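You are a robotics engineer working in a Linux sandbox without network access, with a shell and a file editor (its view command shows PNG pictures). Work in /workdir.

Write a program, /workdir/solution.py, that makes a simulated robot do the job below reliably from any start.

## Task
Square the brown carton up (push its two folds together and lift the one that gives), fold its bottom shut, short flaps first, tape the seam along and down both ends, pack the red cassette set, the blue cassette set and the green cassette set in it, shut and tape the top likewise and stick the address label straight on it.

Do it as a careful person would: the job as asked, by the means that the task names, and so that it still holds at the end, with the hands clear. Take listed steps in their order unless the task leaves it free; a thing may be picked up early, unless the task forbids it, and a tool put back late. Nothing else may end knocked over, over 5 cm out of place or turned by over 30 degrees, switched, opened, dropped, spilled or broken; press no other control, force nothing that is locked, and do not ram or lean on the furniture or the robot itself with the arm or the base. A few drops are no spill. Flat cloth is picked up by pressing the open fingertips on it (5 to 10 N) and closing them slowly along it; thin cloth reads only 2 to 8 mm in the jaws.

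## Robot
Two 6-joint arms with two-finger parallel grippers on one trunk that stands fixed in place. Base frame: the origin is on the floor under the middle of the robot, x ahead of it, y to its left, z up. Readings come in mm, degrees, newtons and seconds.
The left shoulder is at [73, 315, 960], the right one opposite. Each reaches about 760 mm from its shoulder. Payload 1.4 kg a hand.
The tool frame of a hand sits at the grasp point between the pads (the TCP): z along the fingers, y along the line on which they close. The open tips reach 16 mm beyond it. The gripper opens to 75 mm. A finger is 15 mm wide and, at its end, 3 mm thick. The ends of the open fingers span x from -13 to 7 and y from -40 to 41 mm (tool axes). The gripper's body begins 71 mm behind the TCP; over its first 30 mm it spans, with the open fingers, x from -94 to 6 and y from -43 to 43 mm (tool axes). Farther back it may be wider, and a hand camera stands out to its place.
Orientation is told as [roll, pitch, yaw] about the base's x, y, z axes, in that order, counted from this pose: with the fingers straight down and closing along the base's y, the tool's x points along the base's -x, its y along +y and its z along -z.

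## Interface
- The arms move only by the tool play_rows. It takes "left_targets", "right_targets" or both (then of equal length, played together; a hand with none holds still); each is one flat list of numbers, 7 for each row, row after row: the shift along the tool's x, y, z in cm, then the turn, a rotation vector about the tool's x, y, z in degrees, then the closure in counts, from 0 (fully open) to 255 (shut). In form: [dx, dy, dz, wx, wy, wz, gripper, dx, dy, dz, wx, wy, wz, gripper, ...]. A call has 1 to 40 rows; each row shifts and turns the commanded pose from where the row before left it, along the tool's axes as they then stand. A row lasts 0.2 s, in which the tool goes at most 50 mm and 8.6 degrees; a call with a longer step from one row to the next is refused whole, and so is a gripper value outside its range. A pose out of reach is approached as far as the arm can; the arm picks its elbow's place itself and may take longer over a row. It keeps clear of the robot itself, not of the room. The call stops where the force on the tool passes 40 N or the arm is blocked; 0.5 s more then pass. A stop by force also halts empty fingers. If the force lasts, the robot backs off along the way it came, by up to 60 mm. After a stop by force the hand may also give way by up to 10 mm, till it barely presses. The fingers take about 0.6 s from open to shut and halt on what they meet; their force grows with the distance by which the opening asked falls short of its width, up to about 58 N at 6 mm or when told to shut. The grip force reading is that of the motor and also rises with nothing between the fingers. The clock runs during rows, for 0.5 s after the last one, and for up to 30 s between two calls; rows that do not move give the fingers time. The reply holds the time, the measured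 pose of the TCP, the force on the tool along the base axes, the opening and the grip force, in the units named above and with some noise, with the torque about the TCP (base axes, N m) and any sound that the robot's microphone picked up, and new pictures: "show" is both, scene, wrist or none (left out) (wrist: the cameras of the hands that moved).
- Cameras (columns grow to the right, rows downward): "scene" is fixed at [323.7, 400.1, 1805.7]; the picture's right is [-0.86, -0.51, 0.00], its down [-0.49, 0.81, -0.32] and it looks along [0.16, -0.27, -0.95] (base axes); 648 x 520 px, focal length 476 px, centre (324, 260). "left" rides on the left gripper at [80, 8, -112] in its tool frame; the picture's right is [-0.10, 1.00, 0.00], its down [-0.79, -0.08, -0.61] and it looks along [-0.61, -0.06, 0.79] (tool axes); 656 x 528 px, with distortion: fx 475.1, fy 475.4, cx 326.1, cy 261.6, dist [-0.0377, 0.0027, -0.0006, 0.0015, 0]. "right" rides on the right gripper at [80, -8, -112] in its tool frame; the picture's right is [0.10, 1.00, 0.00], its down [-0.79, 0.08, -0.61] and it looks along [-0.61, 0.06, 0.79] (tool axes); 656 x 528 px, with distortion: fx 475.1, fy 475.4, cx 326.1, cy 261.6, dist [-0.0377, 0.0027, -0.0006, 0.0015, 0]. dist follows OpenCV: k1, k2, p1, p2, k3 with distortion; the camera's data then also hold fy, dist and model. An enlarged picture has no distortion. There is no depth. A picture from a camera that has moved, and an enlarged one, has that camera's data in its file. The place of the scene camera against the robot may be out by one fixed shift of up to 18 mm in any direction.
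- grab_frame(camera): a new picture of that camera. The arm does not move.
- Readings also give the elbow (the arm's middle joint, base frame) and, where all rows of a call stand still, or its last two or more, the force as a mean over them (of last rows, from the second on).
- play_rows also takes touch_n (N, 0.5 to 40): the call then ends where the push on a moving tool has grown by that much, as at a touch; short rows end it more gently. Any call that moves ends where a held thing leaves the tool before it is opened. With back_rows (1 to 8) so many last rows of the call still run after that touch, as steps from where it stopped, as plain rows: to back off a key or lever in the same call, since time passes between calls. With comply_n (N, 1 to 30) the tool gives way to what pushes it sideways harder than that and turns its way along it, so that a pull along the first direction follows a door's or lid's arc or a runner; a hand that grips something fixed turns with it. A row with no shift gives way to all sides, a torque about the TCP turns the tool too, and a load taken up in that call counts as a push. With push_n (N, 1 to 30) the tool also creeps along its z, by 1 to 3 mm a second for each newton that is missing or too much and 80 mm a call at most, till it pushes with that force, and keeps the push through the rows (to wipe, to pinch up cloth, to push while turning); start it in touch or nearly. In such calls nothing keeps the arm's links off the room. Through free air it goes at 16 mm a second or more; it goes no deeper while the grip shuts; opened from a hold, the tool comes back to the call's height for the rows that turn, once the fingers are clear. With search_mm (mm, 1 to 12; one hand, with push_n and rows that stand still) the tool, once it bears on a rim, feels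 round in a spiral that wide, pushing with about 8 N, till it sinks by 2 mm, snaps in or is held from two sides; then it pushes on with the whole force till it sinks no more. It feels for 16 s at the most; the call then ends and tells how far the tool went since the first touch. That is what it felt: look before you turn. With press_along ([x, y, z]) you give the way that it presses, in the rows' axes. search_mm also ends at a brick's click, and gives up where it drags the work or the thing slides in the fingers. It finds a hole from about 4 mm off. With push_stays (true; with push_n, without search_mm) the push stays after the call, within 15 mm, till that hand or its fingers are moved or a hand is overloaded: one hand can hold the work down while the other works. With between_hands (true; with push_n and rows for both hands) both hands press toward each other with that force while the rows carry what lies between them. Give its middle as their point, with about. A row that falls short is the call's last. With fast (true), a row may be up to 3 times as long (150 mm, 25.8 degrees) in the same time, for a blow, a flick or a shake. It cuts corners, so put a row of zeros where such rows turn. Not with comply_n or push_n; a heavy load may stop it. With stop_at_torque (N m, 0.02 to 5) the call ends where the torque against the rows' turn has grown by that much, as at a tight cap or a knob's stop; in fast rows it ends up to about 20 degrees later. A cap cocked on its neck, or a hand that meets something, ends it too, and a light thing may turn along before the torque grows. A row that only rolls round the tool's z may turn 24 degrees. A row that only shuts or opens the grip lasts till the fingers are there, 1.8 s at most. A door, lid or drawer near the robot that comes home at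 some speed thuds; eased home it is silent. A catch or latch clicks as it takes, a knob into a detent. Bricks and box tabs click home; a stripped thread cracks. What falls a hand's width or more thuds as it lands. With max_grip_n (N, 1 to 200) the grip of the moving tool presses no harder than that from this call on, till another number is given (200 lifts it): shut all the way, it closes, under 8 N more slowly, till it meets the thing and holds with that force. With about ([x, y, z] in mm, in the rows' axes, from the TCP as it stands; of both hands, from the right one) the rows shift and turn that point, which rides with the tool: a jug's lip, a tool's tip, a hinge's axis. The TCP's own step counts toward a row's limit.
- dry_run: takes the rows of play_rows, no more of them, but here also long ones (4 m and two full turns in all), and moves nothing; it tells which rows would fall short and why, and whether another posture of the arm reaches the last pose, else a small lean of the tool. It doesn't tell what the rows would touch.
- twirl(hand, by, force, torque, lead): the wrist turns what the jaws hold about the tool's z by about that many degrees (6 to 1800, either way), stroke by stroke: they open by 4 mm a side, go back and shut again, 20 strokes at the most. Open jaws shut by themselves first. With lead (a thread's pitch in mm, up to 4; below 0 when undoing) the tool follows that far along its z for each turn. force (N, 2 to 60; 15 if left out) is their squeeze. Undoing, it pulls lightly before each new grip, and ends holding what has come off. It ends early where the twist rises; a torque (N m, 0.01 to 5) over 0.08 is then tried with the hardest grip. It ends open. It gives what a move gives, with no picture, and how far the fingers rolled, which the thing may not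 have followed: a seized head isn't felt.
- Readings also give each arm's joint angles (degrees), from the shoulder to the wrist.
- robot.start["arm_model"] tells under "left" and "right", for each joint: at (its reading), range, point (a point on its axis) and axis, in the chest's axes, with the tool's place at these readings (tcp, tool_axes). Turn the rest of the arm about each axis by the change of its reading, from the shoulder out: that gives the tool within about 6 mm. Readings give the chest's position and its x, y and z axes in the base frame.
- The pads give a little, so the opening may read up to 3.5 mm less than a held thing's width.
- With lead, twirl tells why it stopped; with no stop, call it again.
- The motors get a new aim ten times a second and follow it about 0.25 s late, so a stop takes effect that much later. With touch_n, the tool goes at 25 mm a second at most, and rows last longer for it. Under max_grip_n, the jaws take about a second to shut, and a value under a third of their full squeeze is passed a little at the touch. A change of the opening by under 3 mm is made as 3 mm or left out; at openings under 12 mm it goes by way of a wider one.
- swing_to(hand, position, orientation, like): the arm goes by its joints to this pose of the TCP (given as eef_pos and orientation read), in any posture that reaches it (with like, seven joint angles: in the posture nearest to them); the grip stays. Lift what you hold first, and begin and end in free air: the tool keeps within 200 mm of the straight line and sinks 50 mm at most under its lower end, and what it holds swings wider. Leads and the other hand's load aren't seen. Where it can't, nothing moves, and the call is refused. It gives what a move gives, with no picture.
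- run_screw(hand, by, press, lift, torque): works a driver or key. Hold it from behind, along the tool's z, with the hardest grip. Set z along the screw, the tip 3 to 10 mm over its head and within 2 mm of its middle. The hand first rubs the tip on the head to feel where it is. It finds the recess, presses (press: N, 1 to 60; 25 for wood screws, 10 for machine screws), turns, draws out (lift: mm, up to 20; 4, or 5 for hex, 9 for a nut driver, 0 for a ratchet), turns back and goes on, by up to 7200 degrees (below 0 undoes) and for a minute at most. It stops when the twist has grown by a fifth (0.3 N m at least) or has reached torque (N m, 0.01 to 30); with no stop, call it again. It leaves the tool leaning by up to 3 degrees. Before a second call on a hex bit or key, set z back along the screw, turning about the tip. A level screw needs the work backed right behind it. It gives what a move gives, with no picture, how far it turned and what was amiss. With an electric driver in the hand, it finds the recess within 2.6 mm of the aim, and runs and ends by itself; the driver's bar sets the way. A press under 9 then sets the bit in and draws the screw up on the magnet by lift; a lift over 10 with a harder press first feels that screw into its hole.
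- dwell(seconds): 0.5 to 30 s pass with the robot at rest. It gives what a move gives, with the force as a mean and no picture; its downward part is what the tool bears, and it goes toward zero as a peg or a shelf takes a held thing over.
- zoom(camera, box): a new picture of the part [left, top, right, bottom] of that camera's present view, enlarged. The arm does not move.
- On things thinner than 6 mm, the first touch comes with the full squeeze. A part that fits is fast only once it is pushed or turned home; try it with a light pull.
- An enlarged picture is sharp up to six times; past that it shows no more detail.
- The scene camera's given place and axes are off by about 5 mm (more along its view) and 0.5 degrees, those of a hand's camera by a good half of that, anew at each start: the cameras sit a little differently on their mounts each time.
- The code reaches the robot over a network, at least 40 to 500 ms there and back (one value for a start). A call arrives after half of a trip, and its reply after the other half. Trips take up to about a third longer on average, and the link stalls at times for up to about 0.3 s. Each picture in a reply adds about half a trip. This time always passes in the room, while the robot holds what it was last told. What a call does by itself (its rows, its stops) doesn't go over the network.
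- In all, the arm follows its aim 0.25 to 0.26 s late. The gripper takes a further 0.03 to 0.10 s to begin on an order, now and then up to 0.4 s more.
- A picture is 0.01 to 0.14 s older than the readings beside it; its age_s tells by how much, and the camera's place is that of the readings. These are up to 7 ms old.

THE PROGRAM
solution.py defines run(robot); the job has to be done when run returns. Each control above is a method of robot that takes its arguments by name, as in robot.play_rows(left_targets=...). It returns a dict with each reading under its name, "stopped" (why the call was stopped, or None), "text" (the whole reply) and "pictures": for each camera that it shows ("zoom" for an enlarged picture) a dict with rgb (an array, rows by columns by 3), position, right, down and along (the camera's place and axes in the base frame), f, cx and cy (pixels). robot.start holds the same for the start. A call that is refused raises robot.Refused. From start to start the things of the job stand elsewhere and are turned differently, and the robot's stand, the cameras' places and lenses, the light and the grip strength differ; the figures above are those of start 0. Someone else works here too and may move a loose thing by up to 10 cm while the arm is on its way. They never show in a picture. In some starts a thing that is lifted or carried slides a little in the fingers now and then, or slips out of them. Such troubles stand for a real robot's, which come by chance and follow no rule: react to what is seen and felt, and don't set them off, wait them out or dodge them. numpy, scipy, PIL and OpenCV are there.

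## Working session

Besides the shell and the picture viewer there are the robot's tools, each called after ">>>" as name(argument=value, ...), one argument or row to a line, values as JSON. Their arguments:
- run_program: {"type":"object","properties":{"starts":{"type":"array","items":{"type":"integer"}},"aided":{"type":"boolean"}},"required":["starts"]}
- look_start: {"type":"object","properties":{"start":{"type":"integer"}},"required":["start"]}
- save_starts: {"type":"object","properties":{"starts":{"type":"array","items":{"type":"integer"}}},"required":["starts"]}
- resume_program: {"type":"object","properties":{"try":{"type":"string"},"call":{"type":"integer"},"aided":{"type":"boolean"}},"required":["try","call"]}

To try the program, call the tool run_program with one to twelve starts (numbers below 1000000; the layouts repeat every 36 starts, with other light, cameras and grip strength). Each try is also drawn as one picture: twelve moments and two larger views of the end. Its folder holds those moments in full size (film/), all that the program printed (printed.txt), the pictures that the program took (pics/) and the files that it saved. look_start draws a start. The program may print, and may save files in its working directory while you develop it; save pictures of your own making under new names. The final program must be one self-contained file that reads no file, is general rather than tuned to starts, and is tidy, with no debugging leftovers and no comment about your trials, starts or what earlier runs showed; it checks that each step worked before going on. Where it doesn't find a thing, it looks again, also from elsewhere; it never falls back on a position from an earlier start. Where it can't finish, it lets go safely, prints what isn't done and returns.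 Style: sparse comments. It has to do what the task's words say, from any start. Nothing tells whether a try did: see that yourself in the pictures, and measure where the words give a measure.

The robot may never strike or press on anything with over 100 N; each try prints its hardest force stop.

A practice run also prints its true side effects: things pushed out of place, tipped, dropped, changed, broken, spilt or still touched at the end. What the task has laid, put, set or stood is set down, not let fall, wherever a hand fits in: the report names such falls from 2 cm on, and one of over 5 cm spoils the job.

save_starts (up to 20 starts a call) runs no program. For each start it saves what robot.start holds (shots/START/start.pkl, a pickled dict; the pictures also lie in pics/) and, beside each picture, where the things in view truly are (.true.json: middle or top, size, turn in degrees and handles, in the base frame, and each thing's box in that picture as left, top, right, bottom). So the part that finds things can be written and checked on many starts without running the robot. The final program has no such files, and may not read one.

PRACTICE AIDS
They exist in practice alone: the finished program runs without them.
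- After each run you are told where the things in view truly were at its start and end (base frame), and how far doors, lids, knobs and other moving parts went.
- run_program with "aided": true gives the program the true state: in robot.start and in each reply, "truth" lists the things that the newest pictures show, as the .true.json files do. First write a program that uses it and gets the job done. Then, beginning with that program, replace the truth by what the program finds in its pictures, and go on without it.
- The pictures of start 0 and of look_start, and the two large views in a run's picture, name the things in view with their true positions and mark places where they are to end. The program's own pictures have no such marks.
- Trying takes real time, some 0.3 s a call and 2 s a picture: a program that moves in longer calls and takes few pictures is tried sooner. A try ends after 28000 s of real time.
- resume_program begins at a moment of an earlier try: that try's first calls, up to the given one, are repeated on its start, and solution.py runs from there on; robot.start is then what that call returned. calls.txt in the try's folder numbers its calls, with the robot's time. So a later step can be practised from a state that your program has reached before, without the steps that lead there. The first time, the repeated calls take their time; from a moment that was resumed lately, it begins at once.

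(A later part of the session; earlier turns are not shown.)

```bash
cd /workdir; cat src/flat.py src/carry.py src/box.py
```

```text
PARTING, LEDGE = np.arange(2, 28, 2.5), 98.0


def flat_point(pose, along, across, height=0.0):
    """A point by its distance from the flat carton's left fold, from the middle of its walls and from the table."""
    local = np.stack(np.broadcast_arrays(np.subtract(along, 100), across, height), -1)
    return vec(*pose[:2], TABLE) + local @ rot(Z, pose[2]).T


def flat_pose(box):
    return vec(*(box.wall((1, -1))[0][:2]), bearing(box.axes[:, 0]))


def lower_tip(R):
    """The end of the lower finger of an open hand."""
    return vec(0, -40.5 * np.sign(R[2, 1]), 16)


def parting_plan(a, pose, blocks):
    """The left hand on the lowest flap's ledge and the right hand raising the right fold a little: score and paths."""
    yaw, angles = pose[2], PARTING
    tips = flat_point(pose, 200 + 135 * cos(angles) + 4.7 * sin(angles), -15, 135 * sin(angles) - 4.7 * cos(angles))
    azimuth, roll = np.array(list(itertools.product((-30, -15, -45, 0), (70, -90))), float).T
    Rs = repeated(hand(yaw + 180 + azimuth, 45, roll), len(angles))
    ends = np.r_[flat_point(pose, 365, -15, (6, 40)), tips[-1:]] - Rs[:, :3] @ TIP
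    score = a.score('right', ends, Rs[:, :3], 0, blocks[1:], blocks[:1], other=False)
    plans = {'right': (np.minimum(score, 10) - np.abs(azimuth + 30) / 20 - (roll < 0), tips - Rs @ TIP, Rs)}
    Rs = repeated(hands([yaw + 90], (50, 46), [90]), len(angles))
    ps = flat_point(pose, LEDGE, np.linspace(-135, -110, len(angles)), 4) - Rs @ lower_tip(Rs[0, 0])
    plans['left'] = np.minimum(a.score('left', ps, Rs, 75, blocks[1:], blocks[:1], other=False), (10, 9)), ps, Rs
    return a.pair(plans, (75, 0))


def pushing_plan(a, pose, shear, blocks):
    """A fingertip against each fold while the right one rises, till the walls are well past square."""
    u, angles = heading(pose[2]), np.r_[np.linspace(min(shear, 50), 60, 13), np.arange(65, 123, 5)]
    late = np.clip((angles - 60) / 30, 0, 1)
    radius = 140 - 15 * late
    tips = {'left': flat_point(pose, np.full(len(angles), -6), 0, 4),
            'right': flat_point(pose, 208 + radius * cos(angles), 0, radius * sin(angles) + np.maximum(14 * late - 10, 6 - radius * sin(angles)))}
    leans = {'left': np.interp(angles, (45, 120), (18, 58)), 'right': np.interp(angles, (75, 120), (0, -25))}
    tilt, roll = np.array(list(itertools.product((0, -10, -20, -30, -40, 10), (90, -90))), float).T[..., None]
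    plans = {}
    for side in SIDES:
        Rs = rot(u, -tilt * np.interp(angles, (10, 100), (0.6, 1))) @ hand(pose[2], leans[side], roll)
        ps = tips[side] - Rs @ TIP
        plans[side] = a.score(side, ps[:, ::4], Rs[:, ::4], 0, blocks[1:], blocks[:1], other=False) - np.abs(tilt[:, 0]) / 10, ps, Rs
    return *a.pair(plans), angles


def flat_block(pose, spare=0.0):
    """The flat carton, with room beyond its left fold for the walls to lean over."""
    return Block(flat_point(pose, 170 - spare / 2, 0, 40), pose[2], (345 + spare, 245, 80))


def opening_tests(b):
    a, fixed = b.a, b.blocks('carton', *ORDER)
    return (lambda pose: min(gap(outline(flat_block(pose, 85)), fixed[1:]) - 5,
                             inside(b.table, flat_point(pose, (0, 115, 340), (-100, -145, -100))).min()) / 2,
            lambda pose: parting_plan(a, pose, fixed)[0], lambda pose: pushing_plan(a, pose, 12, fixed)[0],
            lambda pose: standing_plan(a, lying(*pose, 65), b.spot, fixed)[0])


def opening_place(b):
    """The pose at which the flat carton is best opened and stood up."""
    now, sets = flat_pose(b.box), np.array([outline(b.things[c]) for c in ORDER])
    poses = [now] + [vec(x, y, yaw) for x in range(420, 541, 20) for y in range(-90, 301, 25) for yaw in (-90, -82, -98, -75, -105, -60)]
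    cost = lambda p: (norm(p[:2] - (465, 70)) / 60 + abs(p[2] + 90) / 15 + (p is not now) * (2 + norm(p - now) / 150)
                      + (gap(sets, [flat_block(p, 170)]) < 0).sum() * (0.7 + max(0, p[1] + 520 - b.table[1]) / 30))
    pose, score = first_good(sorted(poses, key=cost), opening_tests(b), 7)
    note('opening', pose, score)
    return pose


def slide_track(b, goal, blocks):
    """Poses along which the flat carton can slide to the goal."""
    now, random = flat_pose(b.box), np.random.default_rng(0)
    goal = vec(*goal[:2], now[2] + wrap(goal[2] - now[2]))
    rim = outline(Block((70, 0, TABLE + 10), 0, (340, 240, 0)), 25)[:, :3]

    def clear(poses):
        points = np.pad(poses[:, None, :2], ((0, 0), (0, 0), (0, 1))) + rim @ np.swapaxes(rot(Z, poses[:, 2]), 1, 2)
        return np.minimum(gap(np.pad(points, ((0, 0), (0, 0), (0, 1))), blocks), inside(b.table, points.mean(1), (100, 150)))

    ends, options = clear(np.array([now, goal])), []
    for attempt in range(300):
        between = now + (goal - now) * random.uniform(0.2, 0.8, 3) + random.normal(0, (40, 70, 8)) if attempt else (now + goal) / 2
        legs = [np.linspace(p, q, int(max(norm(q[:2] - p[:2]) / 12, abs(q[2] - p[2]) / 3)) + 2) for p, q in ((now, between), (between, goal))]
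        track = np.concatenate([legs[0], legs[1][1:]])
        need = np.minimum(22, (ends + 1.5 * np.abs(np.arange(len(track))[:, None] - (0, len(track) - 1))).min(1))
        options.append((len(track) + 5 * max(0, (need - clear(track)).max() - 1), attempt, track))
    return min(options)[2]


def slide(b, track):
    """Presses on the flat carton with both hands and moves it along the track."""
    a, plans, turn = b.a, {}, -track[len(track) // 2, 2]
    for side in SIDES:
        Rs = repeated(hands(range(-90, 91, 30), (8, 25, 42), range(-90, 91, 45)), len(track))
        points = [np.clip(170 * heading(turn - 90 * SIGN[side] + d), (-140, -95, 0), (140, 95, 0)) * f for d in (0, -30, 30) for f in (1, 0.7)]
        tips = np.array([[flat_point(pose, 170 + x, y, 11) for pose in track] for x, y, _ in points])
        ps, Rs = (tips[:, None] - Rs @ TIP).reshape(-1, len(track), 3), np.tile(Rs, (len(points), 1, 1, 1))
        step = -max(1, len(track) // 3)
        score = np.minimum(a.score(side, ps[:, ::step], Rs[:, ::step], 0, b.blocks('carton'), other=False), 7)
        on_table = np.repeat(inside(b.table, tips).min(1) > 20, len(ps) // len(points))
        plans[side] = score - 20 * ~on_table - 4 * Rs[:, 0, 2, 2] + np.repeat(norm(points) / 60, len(ps) // len(points)), ps, Rs
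    score, plans = a.pair(plans, count=60)
    note('slide', score, track[0], track[-1])
    height = WIDTH * sin(b.box.shear)
    a.travel_both({s: (ps[0] + Z * (20 + height), Rs[0]) for s, (ps, Rs) in plans.items()}, (0, 0), b.blocks())
    if b.box_moved():
        return
    paths = {}
    for side, (ps, Rs) in plans.items():
        a.shift(side, -Z * (8 + height), speed=15)
        touch = a.feel(side, -Z, 30)
        drop = Z * (touch - ps[0] - Rs[0] @ TIP)[2] if touch is not None else 0
        paths[side] = [braced(side, p + drop, R, -Z * 8) for p, R in zip(ps, Rs)]
        a.move(side, *paths[side][0], speed=5)
    a.play({s: path + [(path[-1][0] + 7 * unit(path[-1][0] - path[-2][0]), path[-1][1])] for s, path in paths.items()})
    a.play({s: glide(a.aim[s], (ps[-1] + Z * 45, Rs[-1]), 12) for s, (ps, Rs) in plans.items()})
    b.set_box(lying(*track[-1], b.box.shear))


def see_lying(b, *shears):
    """Finds the lying carton again; its walls may stand at any of these angles."""
    pose, others = flat_pose(b.box), b.solids('carton')

    def find(views):
        fitted = lambda guesses: best_fit(lambda k: lying(*k).plates(), guesses, (10, 10, 4, 5), views, 'card', others, 10, least=0.72)
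        found, guesses = fitted([(*pose, shear) for shear in shears]), []
        for shear in shears if found is None else ():
            for x, y, yaw in locate([(plan_of(views, 'card', 10 + 70 * sin(shear), others), (200 + 140 * cos(shear), 240))], count=1):
                yaw = pose[2] + wrap(yaw - pose[2], 180)
                guesses.append((*(vec(x, y, 0) - 70 * cos(shear) * heading(yaw))[:2], yaw, shear))
        return fitted(guesses) if guesses else found

    found = b.search('carton', find, b.box.middle)
    b.set_box(lying(*found[:3], max(found[3], 2)))
    spy(b, 'seen')


def bring_carton(b):
    """Clears the cassette sets away and slides the flat carton to where it can be opened."""
    a, fixed = b.a, b.blocks('carton', *ORDER)
    for _ in range(7):
        glance(b)
        now = flat_pose(b.box)
        off = norm((now - b.opening)[:2]) + 2 * abs(wrap(now[2] - b.opening[2]))
        stays = off < 8 or first_good([now], opening_tests(b), 9)[1] > off / 25 - 0.5
        track = [now] if stays else slide_track(b, b.opening, fixed[1:])
        blocks = [flat_block(track[-1], 85)] + [flat_block(pose) for pose in track] + [Block(b.spot.middle, yaw, (380, 158, 9)) for yaw in (0, 45, 90, 135)]
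        taken = floor_taken(blocks, [parting_plan(a, track[-1], fixed)[1], pushing_plan(a, track[-1], 12, fixed)[1]])
        note('bring', now, b.opening, stays, len(track))
        cleared = clear_away(b, taken, turning_floor(b, b.spot))
        if not stays:
            slide(b, track[np.abs(track[:, 2] - track[0, 2]) <= 62])
        elif not cleared:
            return
        see_lying(b, b.box.shear, 2)
    raise Trouble('the carton does not get to where it can be opened')


def touch_table(a, side, at=TIP):
    """Lowers a fingertip onto the table; returns the height at which it reads there."""
    a.shift(side, -Z * (a.point(side, at)[2] - TABLE - 15), speed=15)
    touch = a.feel(side, -Z, 32, 4, at)
    if touch is None:
        raise Trouble('the table is not where it was seen')
    a.move(side, touch + Z * 7 - a.aim[side][1] @ at, speed=6)
    return touch[2] - TABLE


def find_ledge(a, pose, R):
    """Slides a left fingertip in over the lowest flap, which stands out a little, and sets it down there."""
    at = lower_tip(R)
    level, height = touch_table(a, 'left', at), 5.3
    for attempt in range(5):
        for across in (-135, -123, -117, -111 + 2 * attempt):
            tip = flat_point(pose, LEDGE, across, level + height)
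            a.move('left', tip - R @ at + a.lag('left', at) * (across > -130), speed=5)
            a.settle('left', tip, at, 0.7, Z)
        tip = a.feel('left', -Z, 15, 3, at)
        landing = 0 if tip is None else tip[2] - TABLE - level
        note('ledge', level, height, landing, (a.point('left', at) - flat_point(pose, LEDGE, 0)) @ rot(Z, pose[2]))
        if 1.5 < landing < 5.5:
            return tip
        height += 1.2 * np.sign(3.5 - landing)
        a.shift('left', -R[:, 2] * 16, speed=6)
    return None


def part_layers(b):
    """Flat, the folds take more push than these arms have: holds the lowest flap down and raises the right fold a little."""
    a, pose = b.a, flat_pose(b.box)
    score, plans = parting_plan(a, pose, b.blocks('carton'))
    lean, (ps, Rs), u = plans['left'][1][0], plans['right'], heading(pose[2])
    note('part', score, Rs[0][:, 2], lean[:, 2])
    at = lower_tip(lean)
    a.travel_both({'left': (flat_point(pose, LEDGE, -135, 35) - lean @ at, lean), 'right': (flat_point(pose, 365, -15, 35) - Rs[0] @ TIP, Rs[0])},
                  (75, 0), b.blocks())
    if b.box_moved():
        return False
    for side in SIDES:
        a.level(side)
    level, tip = touch_table(a, 'right'), find_ledge(a, pose, lean)
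    if tip is not None:
        a.move('left', *braced('left', tip + Z * 2 - lean @ at, lean, -Z * 11, at), speed=3)
        low = flat_point(pose, 352, -15, level + 1)
        a.move('right', low - Rs[0] @ TIP, speed=6)
        a.settle('right', low)
        trim = a.lag('right') + Z * level
        path = [braced('right', p + trim, R, -4 * (u * cos(angle) + Z * sin(angle))) for p, R, angle in zip(ps, Rs, PARTING)]
        a.move('right', *path[0], speed=5)
        note('under', level, (a.point('right') - flat_point(pose, 0, 0)) @ rot(Z, pose[2]), (a.point('left', at) - flat_point(pose, LEDGE, 0)) @ rot(Z, pose[2]))
        a.play({'right': path + path[-1:] * 10})
        spy(b, 'lifted')
        a.play({'right': path[:4:-1] + [(ps[5] + trim + u * 25, Rs[0])]})
        a.move('left', tip + Z * 3 - heading(pose[2] + 90) * 4 - lean @ at, lean, speed=4)
        a.shift('left', Z * 4 - heading(pose[2] + 90) * 14, speed=6)
    a.play({s: glide(a.aim[s], (a.aim[s][0] - a.aim[s][1][:, 2] * 50, a.aim[s][1])) for s in SIDES})
    return tip is not None


def push_folds(b):
    """Pushes the two folds together and lifts the right one as it gives."""
    a, pose = b.a, flat_pose(b.box)
    score, plans, angles = pushing_plan(a, pose, b.box.shear, b.blocks('carton'))
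    note('push', score, [Rs[0][:, 2] for _, Rs in plans.values()])
    inward = {s: heading(pose[2]) * -SIGN[s] for s in SIDES}
    a.travel_both({s: (ps[0] - inward[s] * 22 + Z * 30, Rs[0]) for s, (ps, Rs) in plans.items()}, (0, 0), b.blocks())
    if b.box_moved():
        return False
    a.level('left')
    lift = {'left': Z * (touch_table(a, 'left') - 4), 'right': Z * 3}
    a.play({s: glide(a.aim[s], (ps[0] - inward[s] * 15 + lift[s], Rs[0]), 8) for s, (ps, Rs) in plans.items()})
    pushes = np.minimum(11, 3.6 / sin(np.minimum(angles, 90)))
    paths = {s: [braced(s, p + lift[s], R, inward[s] * f - Z * 2 * (s == 'left')) for p, R, f in zip(ps, Rs, pushes)] for s, (ps, Rs) in plans.items()}
    a.play({s: glide(a.aim[s], path[0], 4) for s, path in paths.items()})
    a.play({s: path[:1] * 2 + path + path[-1:] * 10 for s, path in paths.items()})
    spy(b, 'over')
    ps, Rs = plans['right']
    a.play({'right': list(zip(ps, Rs))[:10:-2] + [(ps[10] + Z * 50 - inward['right'] * 20, Rs[10])]})
    a.shift('left', Z * 30 - inward['left'] * 30)
    return True


def make_room(b):
    see_lying(b, 2)
    bring_carton(b)


def open_carton(b):
    """Opens the flat carton into a tube that lies on its front wall."""
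    parted = False
    for _ in range(9):
        bring_carton(b)
        pose, before = flat_pose(b.box), b.box.shear
        if before < 9 and not parted:
            parted = part_layers(b)
            see_lying(b, 6, 14)
            continue
        if push_folds(b):
            b.things['carton'], parted = Block(flat_point(pose, 130, 0, 75), pose[2], (280, 250, 150)), False
            see_lying(b, 60, 45, 25, before)
        else:
            see_lying(b, before)
        if b.box.shear > 48:
            return
    raise Trouble('the carton does not open')
LEANS = 0, 11, -11, 22, -22


def cassette_grips(shifts, tilts=(0, 7, 14, 25)):
    """The tool's poses in a cassette set's frame."""
    grips = list(itertools.product(shifts, sorted({*tilts, *(-t for t in tilts)}), (1, -1)))
    return (np.array([vec(shift, 0, 26) for shift, _, _ in grips]),
            np.array([frame(vec(sin(tilt), 0, -cos(tilt)), Y * flip) for _, tilt, flip in grips]))


def leaning(grips, lean):
    """The grips with the fingers leaning across the set, which tilts into line with them as they close."""
    return grips[0] - vec(0, 14 * sin(lean), 17 * abs(sin(lean))), rot(X, lean) @ grips[1]


def from_above(thing, grips, way):
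    ps = thing.middle + grips[0] @ thing.axes.T
    return ps[:, None] + way, repeated(thing.axes @ grips[1], len(way))


def putting_scores(a, goal, grips, way, obstacles):
    return a.score('left', *from_above(goal, grips, way), 46, obstacles, other=False)


def taking_scores(b, colour, grips, leans=LEANS):
    way, around = np.outer((0, 30, 70), Z), b.blocks(colour)
    return np.array([b.a.score('left', *from_above(b.things[colour], leaning(grips, lean), way), 56 + abs(lean) / 2, around, other=False)
                     for lean in leans])


def cassette_again(b, colour, views):
    """Where a cassette set stands now, first sought where it stood."""
    old, others = b.things[colour], b.solids(colour)
    guess = *old.middle[:2], bearing(old.axes[:, 0]), 0
    pose = best_fit(lambda k: [cassette(*k)], [guess], (5, 5, 4, 1), views, colour, others, 6, least=0.65)
    return find_cassette(views, colour, others, b.blocks('carton', 'feeder', *ORDER)) if pose is None else pose


def glance(b):
    """Notes where the cassette sets, the gun and the feeder are if the fixed camera shows them elsewhere."""
    views = [b.e.scene(vec(470, y, TABLE), 600) for y in (300, -300)]
    for colour in (c for c in ORDER if c in b.things):
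        pose = cassette_again(b, colour, views)
        if pose is not None and norm(pose[:2] - b.things[colour].middle[:2]) > 15:
            note('glance', colour, b.things[colour].middle, pose)
            b.things[colour] = cassette(*pose[:3])
    for again, old, keep in ((gun_again, b.gun, b.set_gun), (label_again, b.label, b.set_label)):
        pose = again(b, views)
        if pose is not None and 15 < norm(pose[:2] - old[:2]) < 130:
            note('glance', old, pose)
            keep(pose)


def pick_cassette(b, colour, goals, way, obstacles, grips):
    """Grips a cassette set so that it can be set down at one of the goals; returns that goal and the grip, or None."""
    a, putting = b.a, np.array([putting_scores(b.a, g, grips, way, obstacles) for g in goals])[:, None]
    awkward = 6 * np.abs(grips[1][:, 0, 2]) + np.abs(grips[0][:, 0]) / 6 + np.abs(LEANS)[:, None] / 2.5
    for _ in range(5):
        thing, scores = b.things[colour], np.minimum(taking_scores(b, colour, grips), putting)
        table = np.minimum(scores, 7) * 3 - awkward - 0.3 * np.arange(len(goals))[:, None, None]
        g, i, k = np.unravel_index(np.argmax(table), table.shape)
        note('pick', colour, g, LEANS[i], grips[0][k], grips[1][k][:, 2], scores[g, i, k], goals[g].middle[:2])
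        if scores[g, i, k] < -1:
            return None
        grip, width = (grips[0][k], grips[1][k]), 56 + abs(LEANS[i]) / 2
        p, R = holding((thing.middle, thing.axes), leaning(grip, LEANS[i]))
        a.closure['left'] = counts(width)
        a.reach('left', p + Z * 70, R, b.blocks())
        pose = cassette_again(b, colour, [b.e.hand('left'), b.e.scene(thing.middle, 380)])
        if pose is None:
            pose = b.search(f'{colour} cassette set', lambda views: cassette_again(b, colour, views), thing.middle, ['left'])
            b.things[colour] = cassette(*pose[:3])
            continue
        now = b.things[colour] = cassette(*pose[:2], bearing(thing.axes[:, 0]) + wrap(pose[2] - bearing(thing.axes[:, 0]), 180))
        if norm(now.middle - thing.middle) > 12 or now.axes[:, 0] @ thing.axes[:, 0] < cos(10):
            continue
        p, R = holding((now.middle, now.axes), leaning(grip, LEANS[i]))
        a.move('left', p + Z * 45, R)
        if not a.move('left', p, speed=12) and 30 < a.grip('left', 0, max_grip_n=14) < 42 + abs(LEANS[i]) / 1.5:
            centres = (np.array(list(itertools.product((-40, 0, 40), (0,), (-18, 18)))) - grip[0]) @ grip[1]
            a.hold('left', np.column_stack([centres, np.full(6, 22)]), 1.7, -grip[0] @ grip[1])
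            return goals[g], grip
        a.grip('left', width)
        a.move('left', p + Z * 70, R)
    raise Trouble(f'the {colour} cassette set could not be gripped')


def move_cassette(b, colour, goals, way, obstacles, grips):
    """Carries a cassette set to one of the goals, to which way leads down; returns False if no grip serves."""
    a = b.a
    for _ in range(4):
        picked = pick_cassette(b, colour, goals, way, obstacles, grips)
        if picked is None:
            return False
        goal, grip = picked
        p, R = holding((goal.middle, goal.axes), grip)
        stops = [(p + offset, R) for offset in way]
        try:
            a.shift('left', Z * 30, speed=10)
            a.travel('left', *stops[0], b.blocks(colour), margin=14)
            a.level('left')
            a.play({'left': through(stops[:-1], 16) + glide(stops[-2], (p - Z * 2, R), 4)})
            note('put', a.lag('left'), a.opening('left'), a.reply['left_grasp_force'])
            b.things[colour] = goal
        except Slipped:
            b.things[colour] = cassette(*a.point('left')[:2], bearing(a.pose('left')[1] @ grip[1][0]))
        a.hold('left', None)
        a.grip('left', 47)
        if b.things[colour] is goal:
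            a.play({'left': through(stops[::-1], 22)})
            return True
        a.move('left', vec(*a.aim['left'][0][:2], stops[0][0][2]), speed=20)
        b.things[colour] = cassette(*b.search(f'{colour} cassette set', lambda v: cassette_again(b, colour, v), b.things[colour].middle, ['left'])[:3])
    raise Trouble(f'the {colour} cassette set keeps slipping')


def floor_taken(blocks, plans=()):
    """The cells of the table that the blocks take, and the hands where their plans bring them as low as a cassette set."""
    taken = np.any([block.distance(GROUND + Z * (block.middle[2] - TABLE)) < 0 for block in blocks], 0).astype(np.uint8)
    for plan in plans:
        for side, path in plan.items():
            balls = arm_balls(side, inverse(side, *path)[0], 48).reshape(-1, 4)
            for *centre, radius in balls[balls[:, 2] - balls[:, 3] < TABLE + CASSETTE[2] + 12]:
                cv2.circle(taken, [int(i) for i in cells(vec(*centre))[::-1]], int(radius / CELL + 0.5), 1, -1)
    return taken > 0


def cells(points):
    index = np.clip(np.rint((points - GROUND[0, 0])[..., :2] / CELL).astype(int), 0, np.subtract(GROUND.shape[:2], 1))
    return index[..., 0], index[..., 1]


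def room_from(taken, outlines):
    return ndimage.distance_transform_edt(~taken, CELL)[cells(outlines[..., :3])].min(-1)


def parking_places(b, taken):
    """Free places at which the left hand can set a cassette set down and pick it up again, and their outlines."""
    grid = itertools.product(np.arange(b.table[0] + 32, 660, 20), np.arange(-100, 780, 20), range(0, 180, 30))
    places = [cassette(*pose) for pose in grid]
    outlines, reach = np.array([outline(p) for p in places]), np.array([p.middle - FOOT['left'] for p in places]) * (1, 1, 0)
    radial = np.abs((unit(reach) * [p.axes[:, 0] for p in places]).sum(1))
    free = ((room_from(taken, outlines) > 22) & (gap(outlines, b.blocks(*ORDER)[1:]) > 36) & (inside(b.table, outlines, (12, 18)).min(-1) > 0)
            & (norm(reach) > 235) & (norm(reach) < 495 + 65 * radial))
    return [p for p, ok in zip(places, free) if ok], outlines[free]


def clear_away(b, taken, wanted=None, also=()):
    """Sets the cassette sets that stand on taken cells down elsewhere, and off the wanted cells if it can be.

    Returns whether any was moved."""
    waiting = [c for c in ORDER if c in b.things]
    todo = sorted((c for c in waiting if c in also or room_from(taken, outline(b.things[c])) < 10), key=lambda c: -b.things[c].middle[1])
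    if not todo:
        return False
    b.a.park('right', b.blocks())
    places, outlines = parking_places(b, taken)
    apart = lambda blocks: gap(outlines, blocks) > 27
    lasting = room_from(taken if wanted is None else wanted, outlines) > 22
    for _ in range(8):
        colour, old = todo[0], b.things[todo[0]]
        free = np.flatnonzero(apart([b.things[c] for c in waiting if c != colour]))
        left = apart([b.things[c] for c in waiting if c not in todo]) * (1 + 3 * lasting) * (len(todo) > 1)
        cost = [norm(places[i].middle - old.middle) / 400 - 2 * lasting[i] - 3 * left @ apart([places[i]]) / (left.sum() + 1) for i in free]
        best = free[np.argsort(cost)]
        goals = [turned for i in (*best[:8], *best[8::9][:8]) for turned in either_way(places[i])]
        note('clear', colour, todo, len(places), len(free), lasting[free].sum())
        if goals and move_cassette(b, colour, goals, np.outer((65, 12, 0), Z), b.blocks(colour), cassette_grips((0, -25, 25), (0, 12, 25, 38, 50))):
            todo.pop(0)
        else:
            todo = [c for c in waiting if c not in todo] + todo[1:] + todo[:1]
        if not todo:
            return True
    raise Trouble('there is no room for the cassette sets')


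def either_way(block):
    return [Block(block.middle, rot(Z, turn) @ block.axes, block.size) for turn in (0, 180)]
LENGTH, WIDTH, DEPTH, FLAP = 200.0, 140.0, 96.0, 72.0
SHORT, LONG = [(0, 1), (0, -1)], [(1, 1), (1, -1)]
FLAPS = SHORT + LONG
CASSETTE = vec(112, 37, 72)


class Carton:
    """The carton: its middle, its axes (along its length, across it, out of the end being worked on),
    the angle between its walls and the angles by which the flaps of that end and of the other are folded in."""

    def __init__(self, middle, axes, shear=90.0, folds=(0, 0, 0, 0), under=(0, 0, 0, 0)):
        self.middle, self.shear = np.array(middle, float), shear
        self.axes = rot(Z, axes) if np.isscalar(axes) else axes
        self.folds, self.under = np.array(folds, float), np.array(under, float)

    def but(self, **changes):
        return Carton(**{**vars(self), **changes})

    def at(self, *local):
        return self.middle + self.axes @ vec(*local)

    def wall(self, flap):
        """The middle of a wall (axis, sign) and its outward normal."""
        (axis, sign), c, s = flap, cos(self.shear), sin(self.shear)
        out = self.axes @ (Y if axis else vec(s, -c, 0)) * sign
        return self.at(*(vec(c, s, 0) * WIDTH if axis else X * LENGTH) * sign / 2) + 2 * out, out

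    def flap_axes(self, flap, angle, end=1):
        """Outward, along the crease and toward the free edge, for a flap folded in by angle."""
        out, up = self.wall(flap)[1], self.axes[:, 2] * end
        crease = np.cross(up, out)
        return rot(crease, -np.asarray(angle, float)) @ np.column_stack([out, crease, up])

    def on_flap(self, flap, angle, radius, along=0.0, off=0.0, end=1):
        hinge = self.wall(flap)[0] + self.axes[:, 2] * (44, 48)[flap[0]] * end
        local = np.stack(np.broadcast_arrays(off, along, radius), -1)[..., None]
        return hinge + (self.flap_axes(flap, angle, end) @ local)[..., 0]

    def flap(self, flap, angle=None, end=1):
        angle = (self.folds if end > 0 else self.under)[FLAPS.index(flap)] if angle is None else angle
        middle = self.on_flap(flap, angle, FLAP / 2, end=end)
        return Block(middle[..., None, :] if np.ndim(angle) else middle, self.flap_axes(flap, angle, end), (3, (134, 196)[flap[0]], FLAP))

    def walls(self):
        return [Block(self.wall(f)[0], self.flap_axes(f, 0), ((3, WIDTH, 88), (3, LENGTH, DEPTH))[f[0]]) for f in FLAPS]

    def plates(self):
        return self.walls() + [self.flap(f, end=end) for end in (1, -1) for f in FLAPS]

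    def body(self, flaps=True):
        """A block round the carton, with or without the flaps of the end being worked on."""
        above, below = (FLAP * max(cos(f.min()), 0.03) for f in (self.folds if flaps else vec(90), self.under))
        size = LENGTH + 8 + WIDTH * abs(cos(self.shear)), WIDTH * sin(self.shear) + 8, DEPTH + above + below
        return Block(self.at(0, 0, (above - below) / 2), self.axes, size)


def lying(x, y, yaw, shear=2.0, lift=0.0):
    """The carton on its front wall, whose middle is at (x, y), with its bottom as the end being worked on."""
    u = heading(yaw)
    middle = vec(x, y, TABLE + lift + 3.7 + WIDTH / 2 * sin(shear)) + u * WIDTH / 2 * cos(shear)
    return Carton(middle, np.column_stack([u, Z, np.cross(u, Z)]), shear)


def cassette(x, y, yaw, lift=0.0):
    return Block((x, y, TABLE + lift + CASSETTE[2] / 2), yaw, CASSETTE)
```

```bash
cd /workdir; cat src/label.py src/dbg.py fake.py; grep -n "label grip\|^lay\|^>> 12" /tmp/fk/20.txt; tail -22 /tmp/fk/20.txt | cut -c1-200
```

```text
PEEL = np.array([(0, 10), (0, 25), (5, 45), (25, 70), (55, 100), (55, 130)])
SHEET = np.column_stack([Z, X, Y])


def shut_box(x, y, yaw):
    return Carton((x, y, TABLE + 50), yaw, folds=[90] * 4, under=[90] * 4)


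def label_grip(label, bend, skew, flip):
    """One finger rests on the label's overhanging end while the other one bends that end up against it.

    Returns the hand's poses at three openings, and where the peeled label's middle and axes will be in its frame."""
    u, v = heading(label[2]), heading(label[2] + 90)
    R = rot(u, -bend) @ frame(v * cos(skew) - u * sin(skew), Z * flip)
    tip = vec(*label[:2], TABLE + 76.5 + 5 * abs(sin(skew))) - v * 41
    axes = R.T @ rot(u, -bend - 6) @ rot(Z, label[2])
    return [(tip - R @ (TIP + Y * flip * width / 2), R) for width in (32, 20, 10, 0)], (TIP + axes[:, 1] * 39, axes)


def peeling(label, pose):
    return [(pose[0] + heading(label[2] + 90) * ahead + Z * up, pose[1]) for ahead, up in PEEL]


def peeling_score(b, grip):
    closing = label_grip(b.label, *grip)[0]
    ps, Rs = map(np.array, zip(closing[0], *peeling(b.label, closing[-1])))
    return b.a.score('right', ps[None], Rs[None], 32, b.blocks('feeder', 'carton'), [b.things['feeder']], False)[0]


def laying_plan(a, box, held, blocks):
    """The label's free end meets the top first; the hand then sinks round it and draws back from under it.

    Returns the score, the hand's poses and the place where the label comes to lie."""
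    (middle, axes), options = held, []
    free = (middle - TIP) @ axes[:, 1] + LABEL[1] / 2
    root = middle + axes[:, 1] * (LABEL[1] / 2 - free)
    for turn, side, tilt in itertools.product((-90, 90), (-24, 24), (40, 45, 50)):
        lying_axes, place = box.axes @ rot(Z, turn), box.at(0, side, DEPTH / 2 + 1.5)
        arc = [(free * cos(t) - 0.08 * (tilt - t), free * sin(t)) for t in np.linspace(tilt, 5, 9)]
        way = [np.add(arc[0], (0, 28)), *arc, np.add(arc[-1], (30, 6)), np.add(arc[-1], (60, 36))]
        R = lying_axes @ rot(X, -tilt) @ axes.T
        ps = np.array([place + lying_axes[:, 1] * (LABEL[1] / 2 - back) + Z * up - R @ root for back, up in way])
        score = a.score('right', ps[None], repeated(R[None], len(ps)), 10, blocks, [box.body(False)], False)[0]
        options.append((min(score, 8) - (tilt - 40) / 5, [(p, R) for p in ps], (place, lying_axes)))
    return max(options, key=lambda option: option[0])


def label_again(b, views):
    others = b.solids('feeder')
    pose = best_fit(lambda k: [label_sheet(*k)], [b.label], (4, 4, 2), views, 'paper', others, 4, least=0.7)
    return find_label(views, b.table, others) if pose is None else pose


def best_label_grip(b, box):
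    """A grip that peels the label and can lay it on the carton, and its score."""
    grips = sorted(itertools.product((60, 68, 75), (0, -15, 15, -30, 30, -45, 45), (1, -1)), key=lambda g: g[0] + abs(g[1]) / 5)
    layable = lambda grip: laying_plan(b.a, box, label_grip(b.label, *grip)[1], b.blocks('carton'))[0]
    grip, score = first_good(grips, (lambda grip: peeling_score(b, grip), layable), 6)
    note('label grip', grip, score)
    return grip, score


def peel_label(b):
    """Peels the label off its feeder; returns where it should be in the hand's frame."""
    a = b.a
    for _ in range(5):
        old, grip = b.label, best_label_grip(b, b.box)[0]
        p, R = label_grip(old, *grip)[0][0]
        a.closure['right'] = counts(32)
        a.reach('right', p + Z * 45, R, b.blocks())
        a.level('right')
        pose = label_again(b, [b.e.hand('right'), b.e.scene(p, 380)])
        note('label', old, pose, [(t['centre'], t['yaw']) for t in thing('address label')])
        b.set_label(b.search('label', lambda views: label_again(b, views), p, ['right']) if pose is None else pose)
        if pose is None or norm(b.label - old) > 10:
            continue
        closing, held = label_grip(b.label, *grip)
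        a.move('right', *closing[0], speed=8)
        a.settle('right', closing[0][0], np.zeros(3))
        trim = a.aim['right'][0] - closing[0][0]
        lspy(b, 'open')
        for (p, R), width in zip(closing[1:], (20, 10, 0)):
            a.play({'right': [(p + trim, R, counts(width))] * (2 if width else 6)}, max_grip_n=25)
        lspy(b, 'pinched')
        a.play({'right': through([a.aim['right'], *peeling(b.label, a.aim['right'])], 6)})
        lspy(b, 'peeled')
        a.shift('right', Y * 90 + Z * 20)
        if FAKE or best_fit(lambda k: [label_sheet(*k)], [b.label], (3, 3, 2), [b.e.scene(closing[0][0], 380)], 'paper', (), 4, least=0.7) is None:
            return held
    raise Trouble('the label does not come off its feeder')


def label_in_hand(b, held, views):
    """Where the views show the label in the hand's frame, or None."""
    p, R = b.a.pose('right')
    moved = lambda k: (held[0] + held[1] @ k[:3], held[1] @ from_rotvec(k[3:]))
    shape = lambda k: [Block(p + R @ moved(k)[0], R @ moved(k)[1] @ SHEET, (0.2, *LABEL))]
    k = best_fit(shape, [np.zeros(6)], (4, 5, 3, 4, 2, 3), views, 'paper', (), 4, least=0.6)
    note('in hand', k, SUPPORT[0], None if k is None else shape(k)[0].middle, [(t['centre'], t['yaw'], t['tilt']) for t in thing('address label')])
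    return None if k is None else moved(k)


def lay_label(b, held):
    """Sticks the held label on the carton's top; returns its place there."""
    a, seen = b.a, None
    for attempt in range(4):
        score, poses, place = laying_plan(a, b.box, held, b.blocks('carton'))
        note('lay', score, poses[0][0], poses[0][1][:, 2])
        corners = held[0] + np.array(list(itertools.product((-30, 30), (0, 48), (0,)))) @ held[1].T
        a.hold('right', np.column_stack([corners, np.full(4, 12)]))
        a.reach('right', *poses[0], b.blocks())
        a.level('right')
        a.hold('right', None)
        old, views = b.box, b.views(place[0] + Z * 30, ['left'], ((25, 55, 330), (0, 70, 380))[attempt % 2], 340)
        found = b.find_box(views, [old], (5, 3, 0.3, 0.1))
        b.set_box(b.see_box((5, 3, 0.3, 0.1)) if found is None else found[0])
        if norm(b.box.middle - old.middle) > 12 or b.box.axes[:, 0] @ old.axes[:, 0] < cos(6):
            continue
        seen = label_in_hand(b, held, views)
        if seen is not None:
            break
    score, poses, place = laying_plan(a, b.box, seen or held, b.blocks('carton'))
    a.move('right', *poses[0])
    a.level('right')
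    lspy(b, 'hover')
    a.play({'right': through(poses[:-2], 4)})
    lspy(b, 'down')
    a.grip('right', 10)
    a.play({'right': glide(*poses[-3:-1], 3) + glide(*poses[-2:], 8)})
    lspy(b, 'laid')
    return place


def press_label(b, place):
    """Dabs the label down with the shut right hand."""
    a, (middle, axes) = b.a, place
    spots = [middle + axes @ vec(x * (-1) ** i, y, 0) for i, y in enumerate((48, 24, 0, -24, -48)) for x in (-27, 0, 27)]
    leans, tips = hands(range(-30, 61, 30), (10, 25, 35), (0, -45, 45)), np.array([spots[0] + Z * 25, *spots, spots[-1] + Z * 50])
    scores, _, Rs = tip_plan(a, 'right', tips, leans, b.blocks('carton'), [b.box.body(False)], other=True)
    R = Rs[np.argmax(np.minimum(scores, 9) - Rs[:, 0, 2, 2]), 0]
    a.closure['right'] = 255
    a.reach('right', tips[0] - R @ TIP, R, b.blocks())
    path = []
    for spot in spots:
        over, on = (spot + Z * 9 - R @ TIP, R), braced('right', spot - Z * 2 - R @ TIP, R, -Z * 7)
        path += [over, over, *glide(over, on, 5), on, on, over, over]
    a.play({'right': path})
    a.shift('right', Z * 50)


def label_askew(b, place):
    """By how many degrees the label lies askew on the carton; None if it is not to be seen there."""
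    views = b.views(place[0], ['left'], (0, 70, 380), 340)
    found = b.find_box(views, [b.box], (3, 2, 0.3, 0.1))
    box = b.box if found is None else found[0]
    guess = *place[0][:2], bearing(place[1][:, 0])
    pose = best_fit(lambda k: [label_sheet(*k, place[0][2] - TABLE)], [guess], (8, 8, 5), views, 'paper', (), 4, least=0.7)
    note('label lies', pose, guess, SUPPORT[0], box.middle, bearing(box.axes[:, 0]), [(t['centre'], t['yaw'], t['tilt']) for t in thing('address label')])
    return None if pose is None else abs(wrap(pose[2] - bearing(box.axes[:, 0]), 90))


def stick_label(b):
    a, blocks = b.a, b.blocks('carton')
    if best_label_grip(b, b.box)[1] < 2:
        held = label_grip(b.label, *best_label_grip(b, shut_box(*b.turning))[0])[1]
        layable = lambda box: laying_plan(a, box, held, blocks)[0]
        spots = (shut_box(*place) for place in np.linspace(place_of(b.box), b.turning + (20, -20, 20), 7))
        bring_box(b, first_good(spots, (layable, lambda box: carrying_plan(a, box, place_of(box), 0, blocks)[0]), 7)[0], lambda box: layable(box) > 5)
    a.park('left', b.blocks())
    place = lay_label(b, peel_label(b))
    press_label(b, place)
    a.park('right', b.blocks())
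    askew = label_askew(b, place)
    if askew is None or askew > 8:
        raise Trouble('the label does not lie straight on the carton')
np.set_printoptions(precision=1,suppress=True,linewidth=200)
import pickle,copy,time,traceback
_log=open('log.txt','w')
def fmt(x):
    if isinstance(x,(float,np.floating)): return '%.1f'%x
    if isinstance(x,np.ndarray): return np.array2string(x,precision=2 if np.abs(x).max(initial=0)<1.01 else 1,suppress_small=True).replace('\n','')
    if isinstance(x,(list,tuple)): return '('+' '.join(map(fmt,x))+')'
    if isinstance(x,dict): return ' '.join(f'{k}={fmt(v)}' for k,v in x.items())
    return str(x)
def note(*a): print(*map(fmt,a),file=_log,flush=True)
FAKE=False; SUPPORT=[0]; _B=[None]; _T=[None]
class Tap:
    def __init__(s,r,n=0): s.r,s.n,s.truth,s.last=r,n,[],None; _T[0]=s
    def __getattr__(s,n):
        f=getattr(s.r,n)
        if n in('start','Refused'): return f
        def g(**k):
            s.n+=1; r=f(**k)
            if r.get('pictures'): s.truth=r.get('truth',[])
            h=[l for l in r.get('text','').split('\n') if l.startswith('heard')]
            if h: note('   call',s.n,*h)
            return r
        return g
def ang(T):
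    d={t['name'].replace('brown carton ',''):t['now'] for t in T if 'now' in t}
    w=[v if k[0] in 'lr' else 180-v for k,v in d.items() if 'wall' in k]
    f=' '.join(k[0].upper()+k.split()[1][0]+':%d'%round(v) for k,v in sorted(d.items(),key=lambda kv:kv[0].split()[1]+kv[0]) if 'flap' in k and abs(v)>=1)
    c={t['name'][13:]:t for t in T if t['name'].startswith('brown carton')}
    mid=[np.add(c[p]['centre'],c[q]['centre'])/2 for p,q in(('','back wall'),('left wall','right wall')) if p in c and q in c]
    return 'W',w[0] if w else None,f,mid[:1] or [t['centre'] for k,t in c.items() if k==''],[(t['yaw'],t['tilt']) for k,t in c.items() if k=='']
def spy(b,tag=''):
    a=b.a
    if FAKE: return
    if tag=='seen': note('  seen',b.box.middle,bearing(b.box.axes[:,0]),b.box.shear,b.box.folds,'|',*ang(_T[0].truth)); return
    if SPY: a.robot.zoom(camera='scene',box=_box(b,b.box.middle,520))
    note('  #%d'%_T[0].n,tag,*(ang(_T[0].truth) if SPY else ()),*[(s[0],a.lag(s).round().astype(int).tolist(),a.force(s).round().astype(int).tolist(),a.opening(s)) for s in SIDES])
def gspy(b,grip,tag=''):
    if FAKE: return
    a=b.a; p,R=a.pose('right'); G=R@grip[1].T; p=p-G@grip[0]; box=b.box; loc=lambda p,m,A:((p-m)@A-vec(0,0,49.5)).round().astype(int).tolist(); out=[]
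    if SPY:
        a.robot.zoom(camera='scene',box=_box(b,(box.middle+p)/2,600)); t=thing('red tape gun'); W=ang(_T[0].truth)
        if t and W[3] and W[4]:
            d=t[0]['tilt']-np.degrees(np.arccos(G[2,2])); GT=rot(np.cross(Z,G[:,2]),d)@G; yaw=bearing(box.axes[:,0]); yaw+=wrap(W[4][0][0]-yaw,180)
            out=['true',loc(np.array(t[0]['centre'])+GT@ROLLER,W[3][0],rot(Z,yaw)),'dtilt',d,W[2],W[3][0],W[4][0][0]]
    note('  #%d'%_T[0].n,tag,'roller',loc(p,box.middle,box.axes),*out,'F',(a.force('right')@box.axes).round(),(a.force('left')@box.axes).round(),a.opening('right'))
def _box(b,middle,size):
    w=b.e.whole; full=vec(*w.rgb.shape[1::-1]); half=full/2*np.clip(size*w.K[0,0]/norm(middle-w.p)/full[1],1/6,.99); c=np.clip(w.project(middle),half,full-half)
    return [int(v) for v in(*(c-half),*(c+half))]
def thing(name): return [t for t in _T[0].truth if t['name']==name]
_view0=Eyes.view
def _view(self,source,picture):
    v=_view0(self,source,picture); v.truth=_T[0].truth; v.t=self.a.reply['time']; v.n=_T[0].n; v.cal=dict(FOOT),dict(ZERO),copy.deepcopy(self.error),dict(self.white)
    if not FAKE:
        with open('views.pkl','ab') as f: pickle.dump({k:(cv2.imencode('.jpg',x,[1,97])[1] if k=='rgb' else x) for k,x in vars(v).items() if k not in('masks','free')},f)
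    return v
Eyes.view=_view
def enc(x):
    if isinstance(x,(Block,Carton,View)): return ('@',type(x).__name__,{k:v for k,v in vars(x).items() if k not in('masks','free','truth','cal')})
    if isinstance(x,dict): return {k:enc(v) for k,v in x.items()}
    return x
def dec(x):
    if isinstance(x,tuple) and len(x)==3 and isinstance(x[0],str) and x[0]=='@':
        o=object.__new__(globals()[x[1]]); vars(o).update(x[2]); return o
    if isinstance(x,dict): return {k:dec(v) for k,v in x.items()}
    return x
def save(b,name):
    if FAKE: return
    st=dict(b={k:v for k,v in vars(b).items() if k not in('a','e')},a={k:v for k,v in vars(b.a).items() if k not in('robot','reply')},
            e={k:v for k,v in vars(b.e).items() if k not in('a','robot')},FOOT=dict(FOOT),ZERO=dict(ZERO),reply={k:v for k,v in b.a.reply.items() if k!='pictures'},call=_T[0].n)
    pickle.dump(enc(st),open(f'ck_{name}.pkl','wb')); note('== checkpoint',name,'call',_T[0].n,'t',b.a.reply['time'],'cpu',time.process_time())
def resumed(robot,path):
    st=dec(pickle.load(open(path,'rb'))); FOOT.update(st['FOOT']); ZERO.update(st['ZERO'])
    if FAKE: robot.put(st['reply'])
    b=object.__new__(Bench); b.a=object.__new__(Arms); b.e=object.__new__(Eyes)
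    b.packed=[]; b.top_spot=st['b'].get('packing_spot'); vars(b).update(st['b']); vars(b.a).update(st['a']); vars(b.e).update(st['e'])
    b.a.robot=b.e.robot=Tap(robot,st['call']); b.a.reply=st['reply']; b.e.a=b.a; b.e.place(b.e.whole)
    return b
def run(robot):
    b=_B[0]=resumed(robot,FROM) if FROM else Bench(Tap(robot))
    try:
        for i,(name,step) in enumerate(STEPS):
            if FIRST_STEP<=i<=LAST_STEP:
                note('>>',i,name)
                if FAKE: step(b); continue
                trouble=attempt(b,step)
                for last in (False,False,True):
                    if trouble is None: break
                    attempt(b,let_go)
                    if last: note('GAVE UP',trouble); return
                    trouble=attempt(b,look_again,step)
                save(b,i)
        if 'extra' in globals(): extra(b); save(b,'x')
        note('DONE')
    except Exception:
        note(traceback.format_exc()[-900:])
        if FAKE: raise
def lspy(b,tag=''):
    if FAKE: return
    a=b.a
    if SPY: a.robot.zoom(camera='scene',box=_box(b,a.point('right'),330))
    note('  #%d'%_T[0].n,tag,'tip',a.point('right'),[(t['centre'],t['yaw'],t['tilt']) for t in thing('address label')] if SPY else '',a.lag('right'),a.opening('right'))
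# kinematic dry run of solution.py: fake.py START... (perception = truth)
import os,sys,pickle,copy,inspect,time
import numpy as np
L=pickle.load(open('/workdir/layouts.pkl','rb')); os.makedirs('/tmp/fk',exist_ok=True); os.chdir('/tmp/fk')
def one(st):
    g={}; exec(compile(open('/workdir/solution.py').read(),'/workdir/solution.py','exec'),g); g['FAKE']=True; g['_log']=open(f'/tmp/fk/{st}.txt','w')
    to_rpy=lambda R: g['Rot'].from_matrix(R@g['DOWN']).as_euler('xyz',degrees=True); vec=g['vec']; note=g['note']
    class Fake:
        class Refused(Exception): pass
        def __init__(s):
            s.r=pickle.load(open(f'/workdir/shots/{st}/start.pkl','rb')); s.pics=s.r['pictures']; s.r['stopped']=None; s.P={}; s.rows=0
            for k in g['SIDES']: s.set(k,*g['read_pose'](k,np.array([-40,-5,88,75,90,0.])))
            s.start=s.r
        def put(s,r):
            s.r={**r,'pictures':s.pics}
            for k in g['SIDES']: s.set(k,np.array(r[k+'_eef_pos']),g['from_rpy'](r[k+'_orientation']))
        def set(s,k,p,R): s.P[k]=(p,R); s.r={**s.r,k+'_eef_pos':list(p),k+'_orientation':list(to_rpy(R))}
        def play_rows(s,**kw):
            names=' '.join(f.function for f in inspect.stack(0)[:9])
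            for k in g['SIDES']:
                rows=kw.get(k+'_targets')
                if not rows: continue
                p,R=s.P[k]; worst=(99,)
                for i,r in enumerate(np.reshape(rows,(-1,7))):
                    if np.linalg.norm(r[:3])>5 or np.linalg.norm(r[3:6])>8.6: note('!!LONG',k,i,r)
                    p=p+R@r[:3]*10; R=R@g['from_rotvec'](r[3:6]); q=g['read_joints'](k,p,R); room=np.minimum(q-g['LIMITS'][:,0],g['LIMITS'][:,1]-q).min()
                    room=min(room,np.linalg.norm(g['read_pose'](k,q)[0]-p)*-1+50*(np.linalg.norm(g['read_pose'](k,q)[0]-p)<.5))
                    if room<worst[0]: worst=(room,i,p.round(),q.round())
                if worst[0]<1.5: note('!!REACH',names[16:70],k,worst)
                s.set(k,p,R); w=75*(1-r[6]/255)
                if abs(w-s.r.get('w'+k,-9))>1: s.r[k+'_opening']=max(w,36 if 'cassette' in names else 22 if 'gun' in names else 1.5)
                s.r['w'+k]=w
            s.r={**s.r,'time':s.r['time']+.5+.2*len(rows or kw['left_targets'])/7}
            return s.r
        def zoom(s,**k): return {**s.r,'pictures':{'zoom':s.pics['scene']}}
        def __getattr__(s,n): return lambda **k: s.r
    def feel(s,side,way,far,step=5,at=g['TIP']):
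        s.shift(side,way*far*.5); return s.point(side,at)
    g['Arms'].feel=feel
    g['fit']=lambda shape,guess,*a,**k:(np.array(guess,float),1.,500.)
    def view(s,src,pic):
        v=g['View'](s.a.robot.start['pictures']['scene'],src); v.reset(vec(150,145,130)); return v
    g['Eyes'].view=view
    if 'Roller' in g:
        g['Roller'].line_up=lambda *a:0; g['Roller'].miss=lambda *a:np.zeros(3); f0=g['Roller'].follow; g['Roller'].follow=lambda s,w:f0(s,w)+9
    g['Eyes'].place=lambda s,v:v
    def stock(b):
        l=L[st%36]; b.table=l['table']; b.things['leaflet']=g['easel'](l['leaf'][:2],l['leaf'][2],470)
        b.set_gun(vec(*l['gun'])); b.set_box(g['lying'](*l['flat'])); b.set_label(vec(*l['label']))
        b.things.update({c:g['cassette'](*p) for c,p in zip(g['ORDER'],l['cas'])})
    g['STEPS'][0]=('stock',stock)
    g['find_gun']=lambda *a:g['_B'][0].gun; g['find_label']=lambda *a:g['_B'][0].label
    t=time.time(); r=Fake()
    try: g['run'](r); end='ok'
    except Exception as e: end=repr(e)
    txt=open(f'/tmp/fk/{st}.txt').read()
    if len(sys.argv)==2: print(txt[-5000:])
    print(st,end,'%.0fs cpu %.0fs sim'%(time.time()-t,r.r['time']),txt.count('!!'),'!!',flush=True)
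if __name__=='__main__':
    S=[int(x) for x in sys.argv[1:]] or range(36)
    if len(S)>1:
        import multiprocessing as mp
        with mp.Pool(2) as p: p.map(one,S,1)
    else: one(S[0])
152:>> 12 stick the label on
153:label grip (60 0 -1) 6
154:label grip (60 0 -1) 6
156:lay 8.0 [462.8 -19.2 938.2] [ 0.75 -0.35 -0.56]
label grip (60 0 -1) 6
label [ 389. -288.  -98.] [ 389. -288.  -98.] ()
lay 8.0 [462.8 -19.2 938.2] [ 0.75 -0.35 -0.56]
  lift 0.0 (100.0)
in hand [0. 0. 0. 0. 0. 0.] 100.0 [501.9 -37.4 904.1] ()
ps[0] - R @ TIP, R, b.blocks())
    ~~~~~~~^^^^^^^^^^^^^^^^^^^^^^^^^^^^^^^^^^^^^^^^^^^
  File "/workdir/solution.py", line 959, in reach
    self.park(OTHER[side], blocks)
    ~~~~~~~~~^^^^^^^^^^^^^^^^^^^^^
  File "/workdir/solution.py", line 1003, in park
    self.travel(side, *forward(side, vec(-40, -5, 88, 75, 90, 0))[:2], blocks)
    ~~~~~~~~~~~^^^^^^^^^^^^^^^^^^^^^^^^^^^^^^^^^^^^^^^^^^^^^^^^^^^^^^^^^^^^^^^
  File "/workdir/solution.py", line 952, in travel
    return self.follow(side, self.travel_path(side, p, R, blocks, speed, turn, margin), **options)
                             ~~~~~~~~~~~~~~~~^^^^^^^^^^^^^^^^^^^^^^^^^^^^^^^^^^^^^^^^^
  File "/workdir/solution.py", line 941, in travel_path
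    stops = self.route(side, goal, blocks, margin)
  File "/workdir/solution.py", line 935, in route
    raise Trouble(f'no free way for the {side} arm')
Trouble: no free way for the left arm
```

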